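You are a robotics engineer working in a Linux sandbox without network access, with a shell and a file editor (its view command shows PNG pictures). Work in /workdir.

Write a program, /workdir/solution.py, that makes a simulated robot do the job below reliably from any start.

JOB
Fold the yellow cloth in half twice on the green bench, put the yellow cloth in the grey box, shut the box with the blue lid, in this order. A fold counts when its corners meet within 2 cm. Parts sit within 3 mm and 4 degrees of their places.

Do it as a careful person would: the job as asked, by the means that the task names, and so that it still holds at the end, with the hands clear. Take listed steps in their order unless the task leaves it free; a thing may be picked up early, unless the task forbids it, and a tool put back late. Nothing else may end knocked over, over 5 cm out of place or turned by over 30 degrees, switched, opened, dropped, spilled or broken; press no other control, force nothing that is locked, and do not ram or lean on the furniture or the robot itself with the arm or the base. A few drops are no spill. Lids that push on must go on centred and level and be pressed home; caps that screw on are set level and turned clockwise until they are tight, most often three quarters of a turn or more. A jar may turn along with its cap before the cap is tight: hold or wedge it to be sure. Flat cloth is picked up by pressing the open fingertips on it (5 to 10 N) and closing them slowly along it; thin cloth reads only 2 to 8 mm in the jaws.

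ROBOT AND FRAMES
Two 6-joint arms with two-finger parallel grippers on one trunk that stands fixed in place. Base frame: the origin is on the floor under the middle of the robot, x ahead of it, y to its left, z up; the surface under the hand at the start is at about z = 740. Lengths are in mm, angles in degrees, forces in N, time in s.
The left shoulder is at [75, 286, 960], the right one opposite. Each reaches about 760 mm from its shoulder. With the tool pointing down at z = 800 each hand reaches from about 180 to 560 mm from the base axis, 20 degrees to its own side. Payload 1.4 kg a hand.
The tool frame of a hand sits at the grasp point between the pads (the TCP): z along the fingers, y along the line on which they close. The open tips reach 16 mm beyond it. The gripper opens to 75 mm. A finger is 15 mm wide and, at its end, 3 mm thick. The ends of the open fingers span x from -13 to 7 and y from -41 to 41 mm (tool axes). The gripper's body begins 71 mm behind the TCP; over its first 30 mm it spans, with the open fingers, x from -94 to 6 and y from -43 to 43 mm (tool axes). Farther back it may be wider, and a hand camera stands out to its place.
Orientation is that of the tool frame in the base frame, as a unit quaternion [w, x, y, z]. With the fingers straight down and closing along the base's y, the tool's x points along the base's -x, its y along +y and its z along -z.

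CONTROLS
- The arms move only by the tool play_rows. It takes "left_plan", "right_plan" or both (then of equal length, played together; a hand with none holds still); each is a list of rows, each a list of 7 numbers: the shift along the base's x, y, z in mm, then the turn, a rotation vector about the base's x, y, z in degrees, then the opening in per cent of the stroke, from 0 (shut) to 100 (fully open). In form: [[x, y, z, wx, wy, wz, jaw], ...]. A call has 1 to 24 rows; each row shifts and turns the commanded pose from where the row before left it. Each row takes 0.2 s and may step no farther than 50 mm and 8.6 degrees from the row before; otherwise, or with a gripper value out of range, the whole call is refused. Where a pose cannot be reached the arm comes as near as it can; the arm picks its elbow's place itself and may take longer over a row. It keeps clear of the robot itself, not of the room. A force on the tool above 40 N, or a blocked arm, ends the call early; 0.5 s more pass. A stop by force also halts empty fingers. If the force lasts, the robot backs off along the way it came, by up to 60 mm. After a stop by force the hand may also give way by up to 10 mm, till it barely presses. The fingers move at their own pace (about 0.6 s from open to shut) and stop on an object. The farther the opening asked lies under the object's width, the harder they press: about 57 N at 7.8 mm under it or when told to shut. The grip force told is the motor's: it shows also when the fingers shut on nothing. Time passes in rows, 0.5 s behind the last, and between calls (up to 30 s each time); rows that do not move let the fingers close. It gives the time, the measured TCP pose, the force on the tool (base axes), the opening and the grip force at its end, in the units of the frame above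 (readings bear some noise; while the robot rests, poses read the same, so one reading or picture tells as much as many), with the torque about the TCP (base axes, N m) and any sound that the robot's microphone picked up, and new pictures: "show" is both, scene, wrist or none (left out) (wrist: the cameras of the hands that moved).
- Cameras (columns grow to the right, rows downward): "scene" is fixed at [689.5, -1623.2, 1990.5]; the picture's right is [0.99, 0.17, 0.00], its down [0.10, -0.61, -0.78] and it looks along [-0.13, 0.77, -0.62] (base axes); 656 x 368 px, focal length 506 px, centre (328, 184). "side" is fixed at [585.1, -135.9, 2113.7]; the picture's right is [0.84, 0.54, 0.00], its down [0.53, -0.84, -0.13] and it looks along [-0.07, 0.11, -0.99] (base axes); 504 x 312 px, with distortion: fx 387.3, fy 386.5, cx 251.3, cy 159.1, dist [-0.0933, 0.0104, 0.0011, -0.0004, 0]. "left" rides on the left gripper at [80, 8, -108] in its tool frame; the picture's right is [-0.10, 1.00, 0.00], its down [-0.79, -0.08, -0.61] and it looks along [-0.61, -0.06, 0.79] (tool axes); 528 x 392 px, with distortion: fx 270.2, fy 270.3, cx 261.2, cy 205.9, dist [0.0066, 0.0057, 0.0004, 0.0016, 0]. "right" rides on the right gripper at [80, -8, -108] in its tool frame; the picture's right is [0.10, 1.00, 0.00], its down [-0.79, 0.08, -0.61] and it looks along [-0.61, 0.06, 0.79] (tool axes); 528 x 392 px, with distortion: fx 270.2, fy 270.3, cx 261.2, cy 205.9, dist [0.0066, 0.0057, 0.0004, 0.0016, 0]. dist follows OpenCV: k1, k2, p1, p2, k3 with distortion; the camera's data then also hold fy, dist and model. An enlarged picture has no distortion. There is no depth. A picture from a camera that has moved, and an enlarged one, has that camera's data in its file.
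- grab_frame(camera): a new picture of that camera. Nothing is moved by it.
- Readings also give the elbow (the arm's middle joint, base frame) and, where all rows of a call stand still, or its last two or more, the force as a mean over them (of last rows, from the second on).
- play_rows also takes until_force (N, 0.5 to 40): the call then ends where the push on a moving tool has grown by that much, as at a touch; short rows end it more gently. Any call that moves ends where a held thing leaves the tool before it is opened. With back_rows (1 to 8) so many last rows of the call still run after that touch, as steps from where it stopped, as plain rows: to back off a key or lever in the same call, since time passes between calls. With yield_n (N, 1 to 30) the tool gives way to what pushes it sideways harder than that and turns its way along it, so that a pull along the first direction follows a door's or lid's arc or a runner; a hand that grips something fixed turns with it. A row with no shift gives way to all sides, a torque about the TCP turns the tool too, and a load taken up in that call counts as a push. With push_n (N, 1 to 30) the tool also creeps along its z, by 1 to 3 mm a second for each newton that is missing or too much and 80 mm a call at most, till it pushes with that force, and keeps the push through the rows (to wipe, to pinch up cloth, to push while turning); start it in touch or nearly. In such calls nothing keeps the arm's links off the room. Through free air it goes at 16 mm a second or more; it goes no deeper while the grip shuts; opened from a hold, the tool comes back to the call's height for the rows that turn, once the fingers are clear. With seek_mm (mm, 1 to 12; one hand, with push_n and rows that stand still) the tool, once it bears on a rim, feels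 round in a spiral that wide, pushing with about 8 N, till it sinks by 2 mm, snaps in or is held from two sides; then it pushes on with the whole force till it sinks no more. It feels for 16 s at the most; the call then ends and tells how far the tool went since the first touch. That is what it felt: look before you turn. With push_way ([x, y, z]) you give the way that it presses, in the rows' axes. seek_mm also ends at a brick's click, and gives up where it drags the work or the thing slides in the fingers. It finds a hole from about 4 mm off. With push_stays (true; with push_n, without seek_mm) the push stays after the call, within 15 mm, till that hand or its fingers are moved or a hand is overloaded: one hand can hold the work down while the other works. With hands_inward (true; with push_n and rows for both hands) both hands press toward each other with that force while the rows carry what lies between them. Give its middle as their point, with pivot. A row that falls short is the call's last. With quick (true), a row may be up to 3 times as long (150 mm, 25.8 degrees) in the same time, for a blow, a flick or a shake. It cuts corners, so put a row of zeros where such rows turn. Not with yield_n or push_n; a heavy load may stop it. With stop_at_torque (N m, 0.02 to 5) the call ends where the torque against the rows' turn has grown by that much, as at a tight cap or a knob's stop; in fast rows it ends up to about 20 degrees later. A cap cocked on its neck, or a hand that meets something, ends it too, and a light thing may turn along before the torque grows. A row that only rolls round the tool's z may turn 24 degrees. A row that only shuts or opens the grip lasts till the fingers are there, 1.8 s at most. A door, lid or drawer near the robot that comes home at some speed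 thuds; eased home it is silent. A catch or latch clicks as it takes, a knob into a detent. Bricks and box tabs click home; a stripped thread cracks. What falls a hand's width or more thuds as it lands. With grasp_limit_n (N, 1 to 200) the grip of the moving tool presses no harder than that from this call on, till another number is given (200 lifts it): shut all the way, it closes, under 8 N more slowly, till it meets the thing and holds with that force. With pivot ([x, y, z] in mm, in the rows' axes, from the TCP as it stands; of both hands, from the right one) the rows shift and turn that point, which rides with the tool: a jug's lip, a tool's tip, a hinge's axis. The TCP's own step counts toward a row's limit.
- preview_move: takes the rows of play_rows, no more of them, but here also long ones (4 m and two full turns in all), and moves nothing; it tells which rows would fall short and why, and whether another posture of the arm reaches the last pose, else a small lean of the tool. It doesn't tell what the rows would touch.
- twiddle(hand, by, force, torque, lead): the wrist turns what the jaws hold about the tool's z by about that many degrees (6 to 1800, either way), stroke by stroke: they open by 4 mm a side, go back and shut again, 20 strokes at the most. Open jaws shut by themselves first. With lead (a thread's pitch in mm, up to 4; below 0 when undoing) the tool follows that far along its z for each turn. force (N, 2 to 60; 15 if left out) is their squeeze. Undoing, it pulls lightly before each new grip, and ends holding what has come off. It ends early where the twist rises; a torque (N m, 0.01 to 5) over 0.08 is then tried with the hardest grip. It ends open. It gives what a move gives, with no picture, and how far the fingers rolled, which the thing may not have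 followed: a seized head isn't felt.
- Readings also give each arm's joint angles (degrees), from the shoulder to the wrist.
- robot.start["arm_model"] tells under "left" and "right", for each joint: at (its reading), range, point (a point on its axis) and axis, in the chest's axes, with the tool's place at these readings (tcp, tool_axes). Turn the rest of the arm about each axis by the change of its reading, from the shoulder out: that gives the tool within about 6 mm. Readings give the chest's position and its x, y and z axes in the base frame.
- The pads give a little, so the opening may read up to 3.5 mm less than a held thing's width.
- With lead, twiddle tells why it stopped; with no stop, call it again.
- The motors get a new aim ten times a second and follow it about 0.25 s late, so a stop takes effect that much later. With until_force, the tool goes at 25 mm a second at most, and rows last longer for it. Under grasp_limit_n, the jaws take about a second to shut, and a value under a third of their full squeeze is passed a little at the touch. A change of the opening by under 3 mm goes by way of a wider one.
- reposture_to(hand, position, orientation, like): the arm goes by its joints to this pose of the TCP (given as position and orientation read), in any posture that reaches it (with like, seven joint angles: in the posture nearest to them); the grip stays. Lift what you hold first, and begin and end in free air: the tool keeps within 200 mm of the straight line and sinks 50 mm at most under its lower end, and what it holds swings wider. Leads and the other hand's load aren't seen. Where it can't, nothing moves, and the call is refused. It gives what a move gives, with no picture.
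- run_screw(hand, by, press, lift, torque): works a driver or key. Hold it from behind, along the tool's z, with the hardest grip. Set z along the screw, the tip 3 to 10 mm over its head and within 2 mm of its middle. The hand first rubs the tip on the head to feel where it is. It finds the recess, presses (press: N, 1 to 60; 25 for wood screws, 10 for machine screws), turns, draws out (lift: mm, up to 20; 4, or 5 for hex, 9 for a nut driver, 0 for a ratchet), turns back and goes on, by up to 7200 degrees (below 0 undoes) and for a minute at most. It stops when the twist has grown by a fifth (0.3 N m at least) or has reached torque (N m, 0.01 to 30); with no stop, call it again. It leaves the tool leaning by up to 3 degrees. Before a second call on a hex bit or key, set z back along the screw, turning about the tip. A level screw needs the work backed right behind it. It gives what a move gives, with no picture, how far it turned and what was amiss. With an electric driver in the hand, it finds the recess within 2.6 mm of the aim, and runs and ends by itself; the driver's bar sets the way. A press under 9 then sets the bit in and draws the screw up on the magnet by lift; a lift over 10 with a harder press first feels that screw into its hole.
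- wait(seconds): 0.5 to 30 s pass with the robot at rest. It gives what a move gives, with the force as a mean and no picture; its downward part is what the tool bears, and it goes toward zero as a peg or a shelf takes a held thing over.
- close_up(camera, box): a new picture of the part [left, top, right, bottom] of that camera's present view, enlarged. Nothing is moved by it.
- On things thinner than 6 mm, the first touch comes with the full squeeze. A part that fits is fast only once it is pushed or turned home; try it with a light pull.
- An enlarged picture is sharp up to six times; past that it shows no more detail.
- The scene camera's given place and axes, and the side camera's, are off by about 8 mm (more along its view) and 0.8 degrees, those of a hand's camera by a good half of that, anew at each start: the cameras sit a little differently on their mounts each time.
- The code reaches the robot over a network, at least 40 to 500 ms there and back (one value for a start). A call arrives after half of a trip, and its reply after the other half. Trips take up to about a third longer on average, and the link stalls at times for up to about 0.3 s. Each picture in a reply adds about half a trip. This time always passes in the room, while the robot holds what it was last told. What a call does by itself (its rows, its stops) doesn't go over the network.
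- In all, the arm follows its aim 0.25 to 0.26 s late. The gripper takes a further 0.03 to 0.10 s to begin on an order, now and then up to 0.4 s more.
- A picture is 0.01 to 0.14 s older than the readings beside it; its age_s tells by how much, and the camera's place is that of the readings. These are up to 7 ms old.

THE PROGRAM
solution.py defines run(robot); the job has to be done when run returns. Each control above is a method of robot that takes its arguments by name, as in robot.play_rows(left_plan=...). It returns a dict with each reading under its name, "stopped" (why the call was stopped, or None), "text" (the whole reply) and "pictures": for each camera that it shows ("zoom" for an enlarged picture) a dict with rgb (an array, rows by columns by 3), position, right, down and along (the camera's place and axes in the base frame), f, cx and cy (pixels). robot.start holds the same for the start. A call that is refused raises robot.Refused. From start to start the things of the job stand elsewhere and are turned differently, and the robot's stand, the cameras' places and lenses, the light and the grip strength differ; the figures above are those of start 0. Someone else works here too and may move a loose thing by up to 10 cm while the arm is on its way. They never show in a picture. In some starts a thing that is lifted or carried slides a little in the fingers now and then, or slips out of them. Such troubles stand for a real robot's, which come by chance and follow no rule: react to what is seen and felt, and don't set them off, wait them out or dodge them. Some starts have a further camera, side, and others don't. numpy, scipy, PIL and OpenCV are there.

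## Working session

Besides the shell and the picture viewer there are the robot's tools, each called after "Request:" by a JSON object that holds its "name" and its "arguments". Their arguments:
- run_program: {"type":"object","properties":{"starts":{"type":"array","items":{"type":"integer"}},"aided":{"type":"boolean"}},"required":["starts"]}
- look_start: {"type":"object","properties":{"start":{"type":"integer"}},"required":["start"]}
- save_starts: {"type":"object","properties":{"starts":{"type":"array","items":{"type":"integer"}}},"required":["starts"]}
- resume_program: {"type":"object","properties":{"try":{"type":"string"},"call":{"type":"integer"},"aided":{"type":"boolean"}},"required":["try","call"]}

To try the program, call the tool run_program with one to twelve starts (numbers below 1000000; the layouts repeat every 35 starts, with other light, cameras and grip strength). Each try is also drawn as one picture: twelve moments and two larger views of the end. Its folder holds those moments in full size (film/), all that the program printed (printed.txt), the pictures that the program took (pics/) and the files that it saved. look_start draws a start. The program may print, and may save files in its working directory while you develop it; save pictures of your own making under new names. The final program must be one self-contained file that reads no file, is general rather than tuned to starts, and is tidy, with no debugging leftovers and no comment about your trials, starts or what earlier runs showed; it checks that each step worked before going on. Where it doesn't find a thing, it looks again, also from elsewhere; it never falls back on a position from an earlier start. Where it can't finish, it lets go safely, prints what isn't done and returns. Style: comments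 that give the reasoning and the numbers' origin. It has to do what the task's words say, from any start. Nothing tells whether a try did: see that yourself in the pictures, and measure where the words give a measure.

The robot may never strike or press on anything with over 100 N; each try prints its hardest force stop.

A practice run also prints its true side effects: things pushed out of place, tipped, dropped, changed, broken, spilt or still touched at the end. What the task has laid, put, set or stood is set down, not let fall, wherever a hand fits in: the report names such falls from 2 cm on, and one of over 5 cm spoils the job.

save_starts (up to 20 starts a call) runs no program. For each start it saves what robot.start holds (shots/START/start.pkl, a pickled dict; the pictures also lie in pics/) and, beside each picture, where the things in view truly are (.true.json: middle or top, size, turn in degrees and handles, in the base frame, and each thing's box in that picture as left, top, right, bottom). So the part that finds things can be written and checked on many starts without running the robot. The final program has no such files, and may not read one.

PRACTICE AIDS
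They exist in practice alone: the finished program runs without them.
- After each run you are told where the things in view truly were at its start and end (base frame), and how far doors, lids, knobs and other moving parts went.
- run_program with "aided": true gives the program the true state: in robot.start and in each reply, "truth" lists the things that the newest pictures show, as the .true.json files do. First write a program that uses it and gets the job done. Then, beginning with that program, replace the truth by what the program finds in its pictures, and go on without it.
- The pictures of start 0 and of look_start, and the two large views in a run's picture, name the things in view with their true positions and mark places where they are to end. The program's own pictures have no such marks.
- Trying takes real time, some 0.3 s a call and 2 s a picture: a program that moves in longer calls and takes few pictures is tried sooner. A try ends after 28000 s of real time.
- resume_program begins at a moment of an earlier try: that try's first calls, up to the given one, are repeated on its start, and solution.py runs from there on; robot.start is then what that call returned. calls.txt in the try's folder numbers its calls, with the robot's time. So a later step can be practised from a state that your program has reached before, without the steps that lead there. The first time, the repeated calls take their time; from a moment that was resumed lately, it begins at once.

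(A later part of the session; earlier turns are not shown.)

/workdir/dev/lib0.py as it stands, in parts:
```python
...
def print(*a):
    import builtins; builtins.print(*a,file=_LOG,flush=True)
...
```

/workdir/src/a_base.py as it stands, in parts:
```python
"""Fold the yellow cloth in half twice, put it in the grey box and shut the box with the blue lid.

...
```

```bash
cd /workdir && for f in $(grep -l 'truth home' runs/*/log.txt | sort -V | tail -40); do grep -E '^home|truth (above|home) blue|truth home grey' $f | sed -E 's/ +/ /g; s/blue lid//; s/grey box/B/; s/truth //; s/\[7[0-9][0-9].0, [78][0-9][0-9].0\]//; s/home r [0-9.]+ \[[^]]*\]//; s/\.0//g; s/ w .*//' | tr '\n' ' ' | sed "s/above/\n${f:5:11} above/g"; done | cut -c1-190; diff dev/src_113/c_cloth.py src/c_cloth.py | grep -A14 '^<.*box_trail\|^<.*path = ' | head -70
```

```text
 
070_start11 above  [399, -421, 805] -180 0   err [ 0.2 0.7 -0.9] [ 0.2 -0.1 -0. ] F [0. 0.1 9.5]  home  [399, -421, 795] 180 0   home B [400, -420, 762] -90 0   
070_start13 above  [448, -321, 804] 90 0   err [ 2. -0.2 -0.2] [ 0.2 -0.1 -0.3] F [-1.7 1. 11.8]  home  [450, -322, 795] 90 0   home B [450, -321, 762] -90 0   
070_start17 above  [549, -371, 801] -180 0   err [-0.8 0.1 -0.4] [-0.1 -0.1 0.1] F [-0.6 0. 10.2]  home  [550, -372, 795] -180 0   home B [550, -372, 762] -90 0   
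070_start21 above  [449, -321, 804] 90 0   err [-1.3 0. -1. ] [ 0.1 -0. -0. ] F [-0.7 1. 8.4]  home  [449, -321, 795] 90 0   home B [450, -320, 762] -90 0   
113_start17 above  [550, -371, 803] -180 1   err [-0.6 -2. -0.5] [-0. 0.3 -0.1] F [-6.9 2. 10.2]  home  [551, -372, 795] 180 0   home B [550, -372, 762] -90 0   
113_start23 above  [396, -372, 802] 180 1   err [-3.2 -0.6 3.3] [-0.1 0.5 -0.3] F [-0.3 -0.2 10.5]  home  [395, -373, 799] 180 2   home B [400, -373, 762] -91 0   
113_start23 above  [399, -377, 803] 179 0   err [-0.6 -3.3 2.6] [-1.8 0. -0.5] F [-2.6 1.4 11.2]  home  [399, -378, 799] 179 2   home B [400, -373, 762] -91 0   
113_start23 above  [402, -369, 803] -179 0   err [-0.5 -3.5 2.9] [-1.7 0. -0.2] F [ 0.6 0.8 12. ]  home  [402, -371, 799] -179 2   home B [403, -367, 762] -89 0   
113_start23 above  [402, -366, 804] -179 0   err [ 0.9 0.3 -0.1] [-0.3 -0.1 -0. ] F [-1.6 0.6 9. ]  home  [404, -365, 795] -179 0   home B [403, -364, 762] -89 0   
113_start26 above  [500, -420, 805] 90 0   err [ 1. -0.3 -2.3] [-0. 0.2 0.1] F [ 5. -1.8 10. ]  home  [501, -421, 795] 90 0   home B [500, -422, 762] -90 0   
113_start27 above  [549, -271, 803] 179 1   err [-1.8 -1.3 6. ] [-0.3 0.2 -0.3] F [-4.1 0.3 12.6]  home  [549, -271, 802] 179 1   home B [555, -340, 762] -105 0   
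113_start27 above  [554, -341, 803] 165 1   err [ 1. -0.4 6.8] [-0.3 -0.4 0.1] F [ 1.9 1.2 15.5]  home  [557, -341, 802] 165 0   home B [551, -396, 762] -111 0   
113_start27 above  [551, -398, 801] 160 1   err [-1. 0.7 -0.5] [0.1 0. 0. ] F [ 1.8 0.5 11. ]  home  [552, -397, 795] 159 0   home B [551, -396, 762] -111 0   
114_start12 above  [447, -317, 808] 90 0   err [ 0.1 -0.3 -0.8] [-0.1 0.3 0. ] F [-3.5 0.4 9.3]  home  [447, -317, 795] 90 0   home B [447, -317, 762] -90 0   
114_start16 above  [398, -421, 808] 90 0   err [ 2.4 -2.8 2.1] [-1. -0.3 0.2] F [-1.3 0.4 12.4]  home  [401, -424, 799] 90 2   home B [400, -420, 762] -90 0   
114_start16 above  [400, -419, 807] 91 0   err [ 1.4 -0.3 -0.6] [ 0.2 -0.4 -0.1] F [1.4 1.5 9.5]  home  [401, -419, 795] 91 0   home B [401, -418, 762] -89 0   
114_start27 above  [550, -272, 807] 180 0   err [2.4 0.1 2.4] [ 0.1 -0.9 -0.2] F [-0.5 0.5 11. ]  home  [555, -271, 799] 180 2   home B [550, -270, 762] -90 0   
114_start28 above  [550, -271, 809] -90 1   err [-1.9 0.1 -2.5] [-0.1 0.1 0.2] F [-4.1 0. 7.7]  home  [550, -271, 795] -90 0   home B [550, -270, 762] -90 0  
<     path = (190, 120, 1), (152, 100, 1), (95, 78, 1), (45, 45, 0.7), (15, 24, 0.3), (0, 14, 0)
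<     return [packet_hand(end + back * left + high * UP, yaw, -share * HANG_ROLL) for back, high, share in path]
---
>     floor = box[0] * [1, 1, 0] + (rig.bench + BOX_FLOOR) * UP
>     # (left of the middle, height); the hem hangs about 110 mm under the fingertips.
>     path = (148, 120), (110, 160), (-146, 160), (-146, 125), (-108, 102), (-51, 78), (-1, 45), (29, 24), (44, 14)
>     shares = 1, 1, 1, 1, 1, 1, 0.6, 0.2, 0  #D
>     return [packet_hand(floor + left * heading(yaw + 90) + high * UP, yaw, -share * HANG_ROLL) for (left, high), share in zip(path, shares)]  #D
>     return [packet_hand(floor + left * heading(yaw + 90) + high * UP, yaw) for left, high in path]
561,562c591,592
<     rise = [packet_hand(grip + up * UP + along * inward, bearing(inward) - 90, share * SCOOP)
<             for up, along, share in ((15, 0, 0.5), (70, 10, 0), (trail[0][0][2] - grip[2] + 4, 30, 0))]
---
>     rise = [packet_hand(grip + up * UP + along * inward, bearing(inward) - 90)
>             for up, along in ((15, 0), (70, 10), (trail[0][0][2] - grip[2] + 4, 30))]sed: -e expression #1, char 23: unknown option to 's'
sed: -e expression #1, char 23: unknown option to 's'
sed: -e expression #1, char 23: unknown option to 's'
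sed: -e expression #1, char 23: unknown option to 's'
sed: -e expression #1, char 23: unknown option to 's'
```

```bash
cd /workdir && cp -r src dev/src_114 && grep -h '^gather' runs/11[0-3]_start*/log.txt | cut -d' ' -f2 | sort -n | tr '\n' ' '; echo; for s in 27 28; do grep -E 'strip site|spin site|^inspect|^extent|^carry' runs/114_start$s/log.txt | head -18| cut -c1-170; done
cat > dev/v1.py <<'E'
import cv2,numpy as np,glob
from scipy import ndimage
fs=[]
for r in ('114',):
  for d in sorted(glob.glob(f'runs/{r}_start*'),key=lambda s:int(s.split('start')[1])):
    fs+=sorted(glob.glob(d+'/z*_tips.png'))
fs+=[sorted(glob.glob(d+'/z*_tips.png'))[0] for d in sorted(glob.glob('runs/113_start*'))]
T=[]
for f in fs:
    flat=cv2.imread(f)[...,::-1]
    red,green,blue=cv2.split(cv2.GaussianBlur(np.float32(flat),(0,0),1.0))
    cloth=red-blue>max(15,.3*np.percentile(red-blue,90))
    inside=np.float32(ndimage.binary_erosion(cloth,iterations=3,border_value=1))
    light=lambda s:ndimage.gaussian_filter((red+green)*inside,s)/(ndimage.gaussian_filter(inside,s)+1e-6)
    a=light((1.2,6)); b=light((6,1.2))
    va=1-a/(ndimage.grey_closing(a,(25,1))+1e-6); vb=1-b/(light(10)+1e-6)
    im=np.zeros((400,400,3),np.uint8); im[inside>0]=90
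    im[(vb>.02)&(inside>0)]=(160,160,160)
    for t,c in ((.02,(255,0,0)),(.035,(0,255,0)),(.05,(0,255,255)),(.08,(0,0,255))): im[(va>t)&(inside>0)]=c
    im=np.ascontiguousarray(im.transpose(1,0,2)[::-1,::-1]); im=cv2.resize(im,(170,170),interpolation=cv2.INTER_AREA)
    cv2.putText(im,f.split('/')[1].replace('_start',':')+' '+f.split('/')[2][1:3],(2,14),0,.5,(255,255,255),1); T.append(im)
while len(T)%11: T.append(T[0]*0)
cv2.imwrite('dev/m.png',np.vstack([np.hstack(T[i:i+11]) for i in range(0,len(T),11)]))
for f in ['runs/114_start25/z11_locate.png','runs/114_start27/z15_locate.png','runs/114_start16/z12_locate.png']:
    hsv=cv2.cvtColor(cv2.GaussianBlur(cv2.imread(f),(0,0),.7),cv2.COLOR_BGR2HSV).astype(int); h,s,v=2*hsv[...,0],hsv[...,1],hsv[...,2]
    g=(h>80)&(h<190)&(s>45)&(v>18); print(np.median(v[g]),np.percentile(v[20:170,165:320],[2,10,25,50]),np.percentile(s[20:170,165:320],[50,90,98]),np.percentile(v[300:360,110:380],[10,50,90]))
E
python3 dev/v1.py
```

```text
2.7 2.8 2.8 2.9 3.0 3.0 3.1 3.1 3.2 3.2 3.6 3.7 3.8 3.8 4.8 4.9 5.2 5.3 7.3 7.9 8.1 8.4 
spin site [460.   40.  739.7]
inspect [[330.0, -128.0], [625.0, -96.0], [591.0, 208.0], [311.0, 172.0]] [296.2 305.6 282.3 300.9] [ 0.8 -2.3  0. ]
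spin site [440.   45.  739.7]
inspect [[327.0, -108.0], [595.0, -103.0], [586.0, 197.0], [316.0, 189.0]] [268.4 300.2 269.4 297.9] [-0.3  3.1  0. ]
strip site 97.95 [450.   10.  739.7] -50
extent [114.0, 112.0] [2.2, 2.1]
carry l 81.2 [452.1 191.8 900.6] err [ 0.4  0.4 -2.7] [0.2 0.3 0.2] F [-0.9  0.4 -2.1] w 2.2
carry r 81.2 [464.1 -92.3 898. ] err [ 0.2  0.9 -5.3] [-0.2  0.   0.2] F [4.6 3.3 0.1] w 2.1
carry l 84.8 [483.  190.5 904.7] err [-1.6  0.2  1.4] [-0.5  0.5 12.4] F [-5.6  1.7 -1.4] w 2.3
carry r 84.8 [268.5   9.2 902.7] err [ 2.   2.  -0.7] [-3.2  2.4  0.1] F [3.9 1.9 0.5] w 2.1
carry l 91.4 [603.2  46.4 757.5] err [-2.7  0.7  1.9] [-10.7 -21.8   0.4] F [-6.6  2.2  0.4] w 2.3
carry r 91.4 [ 391.3 -135.4  755.2] err [ 3.6  1.9 -0.4] [ 0.2 -1.  -0. ] F [-0.9  0.2  0.6] w 2.1
inspect [[288.0, -34.0], [395.0, -152.0], [625.0, 36.0], [520.0, 158.0]] [158.8 297.2 161.3 301.9] [-0.7 -0.5  0. ]
extents [131.0, 123.0] 2.6 5.5
carry l 136.0 [414.5  49.8 868.4] err [ 0.7 -0.3 -3. ] [-0.3  0.3 -0.2] F [-0.3  0.  -1.5] w 2.6
carry r 136.0 [494.2 -46.6 865.4] err [-0.6  2.  -5.9] [ 5.  -8.2  0.3] F [3.2 1.4 0.3] w 5.5
carry l 139.7 [615.4  96.2 875.5] err [-0.5 -2.5  4.1] [-0.5  0.1  0.3] F [ 0.9 -0.5  0.2] w 2.6
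carry r 139.7 [615.1 -27.7 869. ] err [-0.8  1.3 -2.3] [ 2.7 -4.2  0.4] F [ 0.5  0.2 -0.8] w 3.6
spin site [480.   45.  741.4]
inspect [[334.0, -109.0], [629.0, -100.0], [623.0, 199.0], [334.0, 191.0]] [295.  298.6 288.4 300.4] [1.4 4.5 0. ]
strip site 95.78 [460.   30.  741.4] -50
extent [127.0, 127.0, 127.0, 126.0] [1.9, 2.0]
carry l 67.3 [480.1 195.3 901.8] err [ 1.4 -2.2 -2.7] [-0.4  0.4 -0.1] F [-0.6 -0.9 -1.2] w 1.9
carry r 67.3 [481.7 -88.3 900.4] err [-0.4  2.2 -4.1] [0.1 0.2 0.6] F [-1.3  0.9 -1.6] w 2.0
carry l 71.1 [493.4 209.7 905.8] err [-2.6 -1.4  1.2] [-1.   0.8 18.8] F [-2.6  0.9 -0.3] w 1.9
carry r 71.1 [278.3  28.7 908.6] err [2.9 2.7 4. ] [ 1.  -0.6  0.6] F [ 0.2 -1.5  0.7] w 2.0
carry l 77.7 [615.6  66.5 757. ] err [-1.4 -0.5 -0.4] [-11.  -21.8   6.1] F [ 1.6 -1.4  0.5] w 1.9
carry r 77.7 [ 399.8 -114.9  759.2] err [3.4 3.3 1.9] [ 0.3 -1.   0.3] F [-1.7  0.   0. ] w 2.0
inspect [[308.0, -24.0], [406.0, -130.0], [635.0, 58.0], [541.0, 166.0]] [144.1 296.5 143.5 300.7] [-0.3 -0.3  0. ]
extents [131.0, 118.0] 3.4 4.0
carry l 122.6 [430.1  65.2 869.9] err [ 0.4 -1.8 -2.6] [-0.2  0.5 -0.5] F [ 1.7 -1.7 -1.3] w 3.4
carry r 122.6 [505.6 -28.4 869.8] err [-2.1 -0.5 -2.8] [ 2.3 -3.7 -5.8] F [-5.1 -2.1 -1.6] w 4.0
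carry l 125.6 [615.6 101.5 875.8] err [ 0.1 -2.5  3.2] [-0.3  0.3  0.5] F [-7.5  2.  -1.3] w 3.0
carry r 125.6 [613.8 -18.8 868.7] err [-1.8  0.1 -3.9] [0.  0.7 0.9] F [-4.9 -2.7 -1.5] w 3.9
carry l 131.9 [418.4 117.9 755.3] err [ 2.  -1.2 -2. ] [-0.3  0.5 -0.1] F [ 2.3 -0.7 -2.9] w 3.0
carry r 131.9 [418.   -3.2 753.7] err [ 1.6  0.7 -3.7] [-0.5  0.2  0.6] F [ 0.7  1.  -0.1] w 3.9
51.0 [35. 40. 47. 58.] [28. 33. 37.] [12. 23. 40.]
115.0 [ 59.  85. 100. 123.] [17. 21. 24.] [ 24.  43. 158.]
98.0 [ 61.  74.  90. 103.] [11. 15. 18.] [28. 44. 95.]
```

View /workdir/dev/m.png

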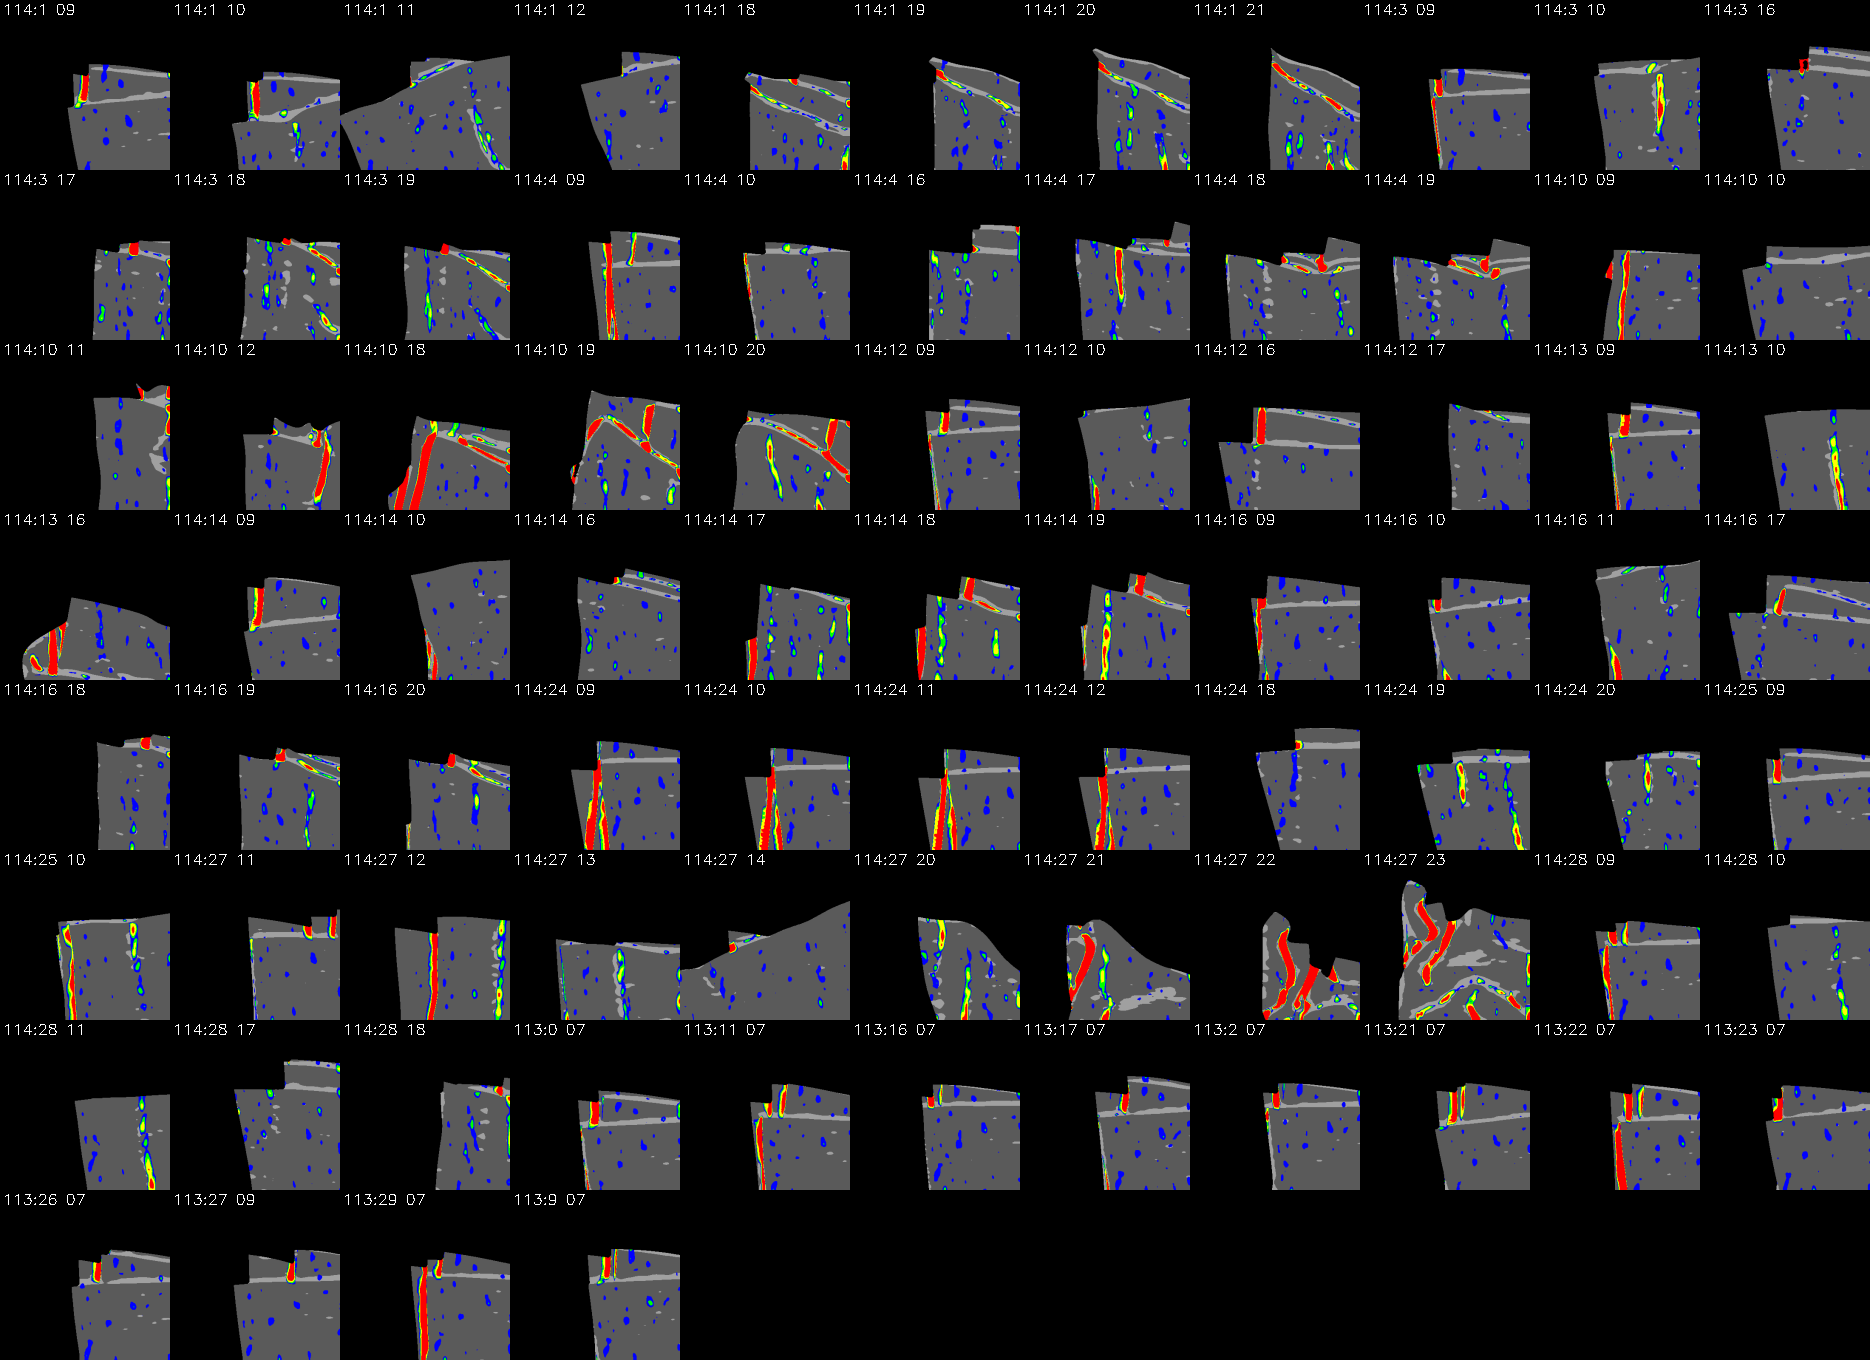

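```bash
cd /workdir && for d in runs/11[234]_start*; do echo ${d:5} $(grep -B99 -m1 '^strip site' $d/log.txt | grep '^inspect' | tail -1 | sed 's/\.0//g' | cut -c9-90) $(grep -m1 '^extent ' $d/log.txt | sed 's/\.0//g') $(grep -m1 '^tips' $d/log.txt | cut -c5-19); done
```

```text
112_start15 [[342, -159], [641, -147], [629, 155], [333, 144]] [299. 302.2 296.6 303.1] [2.4 extent [130, 129, 128, 128] [2.2, 2.1] all 23 low 16
112_start16 [[281, -259], [576, -247], [565, 57], [268, 43]] [295.2 304.4 296.6 302.4] [2.2 4. extent [130, 128, 129, 130] [2, 2] all 29 low 29
112_start17 [[338, -203], [632, -193], [622, 110], [335, 99]] [294.6 303.1 286.9 301.8] [1.7 4 extent [120, 130, 129, 130] [5.8, 2.3] all 21 low 21
112_start18 [[330, -228], [623, -224], [625, 79], [331, 76]] [293.1 303.8 294.5 304.2] [3.3 4. extent [131, 131, 131, 128] [2, 1.8] all 23 low 19
112_start19 [[341, -169], [639, -154], [624, 150], [330, 136]] [297.7 304.9 294.1 304.7] [2.6 extent [129, 130, 129, 127] [2, 1.9] all 12 low 8 [
112_start20 [[306, -113], [604, -107], [598, 195], [303, 190]] [297.2 302.4 295.4 302.7] [2.3 extent [131, 128, 127, 126] [3.2, 2.7] all 20 low 14
112_start21 [[304, -164], [599, -162], [598, 140], [303, 134]] [295.5 301.8 295.7 298.2] [3.5 extent [128, 129, 128, 128] [2.3, 2.1] all 21 low 13
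112_start22 [[338, -214], [634, -208], [627, 100], [332, 90]] [295.5 307.5 295.8 303.6] [2.9 5 extent [130, 130, 128, 128] [2.4, 2.6] all 25 low 18
112_start23 [[261, -188], [556, -179], [547, 123], [252, 113]] [295.3 301.4 295.3 301.6] [2.4 extent [130, 129, 128, 128] [2, 2] all 21 low 17
112_start26 [[333, -266], [630, -266], [630, 39], [332, 34]] [297.5 305.2 297.5 299.7] [3.6 4. extent [131, 131, 126, 128] [2.1, 2] all 19 low 0 [
112_start27 [[326, -105], [590, -101], [586, 199], [321, 193]] [264.9 300.1 265.6 297.3] [-0.1 extent [114, 113] [2.1, 2.2]
112_start30 [[338, -164], [633, -153], [626, 147], [330, 137]] [295.8 300.4 295.5 301.1] [2.9 extent [129, 127, 128, 129] [1.9, 2.2] all 20 low 15
113_start0 [[254, -162], [552, -158], [547, 147], [251, 142]] [297.6 304.8 296.7 304.5] [2.5 extent [130, 131, 130, 130] [2.2, 2.1] all 23 low 15
113_start11 [[300, -218], [598, -207], [590, 94], [294, 86]] [297.9 301.9 296.1 304.1] [2.6 4. extent [131, 131, 128, 128] [2.7, 2.2] all 21 low 17
113_start16 [[282, -259], [578, -245], [564, 56], [269, 42]] [296.5 301.7 295. 302.2] [2.4 4. extent [129, 130, 128, 129] [2.2, 2.2] all 14 low 10
113_start17 [[338, -202], [634, -193], [624, 109], [334, 99]] [296.5 302.6 289.7 301.2] [1.4 4 extent [123, 129, 129, 126] [1.8, 2.2] all 29 low 21
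113_start2 [[296, -173], [591, -165], [586, 135], [291, 129]] [295.1 300.1 295. 301.1] [2.8 extent [128, 127, 128, 127] [2.7, 2.1] all 15 low 10
113_start21 [[304, -166], [600, -163], [598, 139], [302, 134]] [295.4 302.6 295.7 300.8] [2.8 extent [127, 126, 128, 128] [2.3, 2.1] all 32 low 18
113_start22 [[341, -214], [633, -207], [628, 98], [332, 90]] [292.1 305.6 296.1 303.4] [2.6 5. extent [131, 131, 130, 126] [2.1, 1.9] all 24 low 20
113_start23 [[261, -187], [556, -178], [549, 120], [253, 115]] [295.4 298.1 295.4 302.6] [2.3 extent [130, 129, 128, 130] [2.1, 2.1] all 23 low 10
113_start26 [[333, -268], [630, -266], [627, 38], [331, 33]] [297.5 303.5 296.2 300.7] [3.6 4. extent [128, 128, 126, 127] [2.2, 1.9] all 31 low 20
113_start27 [[323, -119], [614, -105], [603, 193], [312, 183]] [291.4 297.9 291.2 301.6] [0.2 extent [110, 128, 128] [1.5, 1.5] all 41 low 27
113_start29 [[302, -201], [596, -191], [588, 112], [293, 104]] [294.1 303.8 295.1 305.2] [2.2 extent [130, 129, 129, 128] [2.6, 1.9] all 22 low 22
113_start9 [[335, -171], [632, -162], [627, 142], [331, 133]] [296.8 304.2 295.9 304.4] [2.5 extent [131, 128, 126, 128] [2.2, 2.2] all 24 low 14
114_start1 [[341, -222], [635, -213], [629, 93], [332, 82]] [294.6 306.4 296.8 303.5] [2.9 4. extent [130, 129, 128, 128] [2.2, 1.9] all 28 low 11
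114_start10 [[261, -198], [557, -187], [546, 118], [253, 107]] [296.1 305.1 294. 304.9] [2.6 extent [131, 132, 128, 129] [2, 1.7] all 21 low 18
114_start12 [[303, -146], [601, -145], [599, 157], [304, 155]] [297.6 302.4 295.6 301.3] [2.8 extent [130, 129, 127, 127] [2.7, 2] all 24 low 16
114_start13 [[297, -151], [596, -145], [589, 159], [294, 151]] [298.6 304. 294.3 301.3] [2.9 extent [128, 127, 129, 128] [1.7, 2] all 23 low 15
114_start14 [[269, -195], [564, -184], [562, 122], [264, 109]] [295.8 306.6 299. 304.5] [2.3 extent [131, 129, 129, 131] [2.1, 1.9] all 33 low 11
114_start16 [[280, -256], [575, -246], [564, 56], [270, 45]] [295. 302.3 294.4 302.1] [2.7 4. extent [128, 129, 128, 129] [2.1, 2.2] all 20 low 16
114_start24 [[303, -151], [599, -150], [599, 152], [304, 151]] [295.6 301.8 294.8 302.3] [2.5 extent [127, 128, 127, 128] [2.1, 2.1] all 23 low 23
114_start25 [[301, -147], [598, -145], [598, 157], [302, 156]] [297.1 302.4 296. 302.8] [2.6 extent [130, 129, 127, 129] [2.1, 2.5] all 21 low 10
114_start27 [[327, -108], [595, -103], [586, 197], [316, 189]] [268.4 300.2 269.4 297.9] [-0.3 extent [114, 112] [2.2, 2.1] all 37 low 37
114_start28 [[334, -109], [629, -100], [623, 199], [334, 191]] [295. 298.6 288.4 300.4] [1.4 extent [127, 127, 127, 126] [1.9, 2] all 21 low 21
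114_start3 [[250, -146], [544, -136], [536, 163], [242, 155]] [294.8 300. 294.3 301. ] [3. extent [130, 126, 128] [2.1, 2.3] all 15 low 9 [
114_start4 [[258, -147], [551, -141], [548, 161], [253, 155]] [292.4 301.6 294.8 302.6] [2.6 extent [129, 129, 126, 126] [2.1, 2.1] all 28 low 28
```

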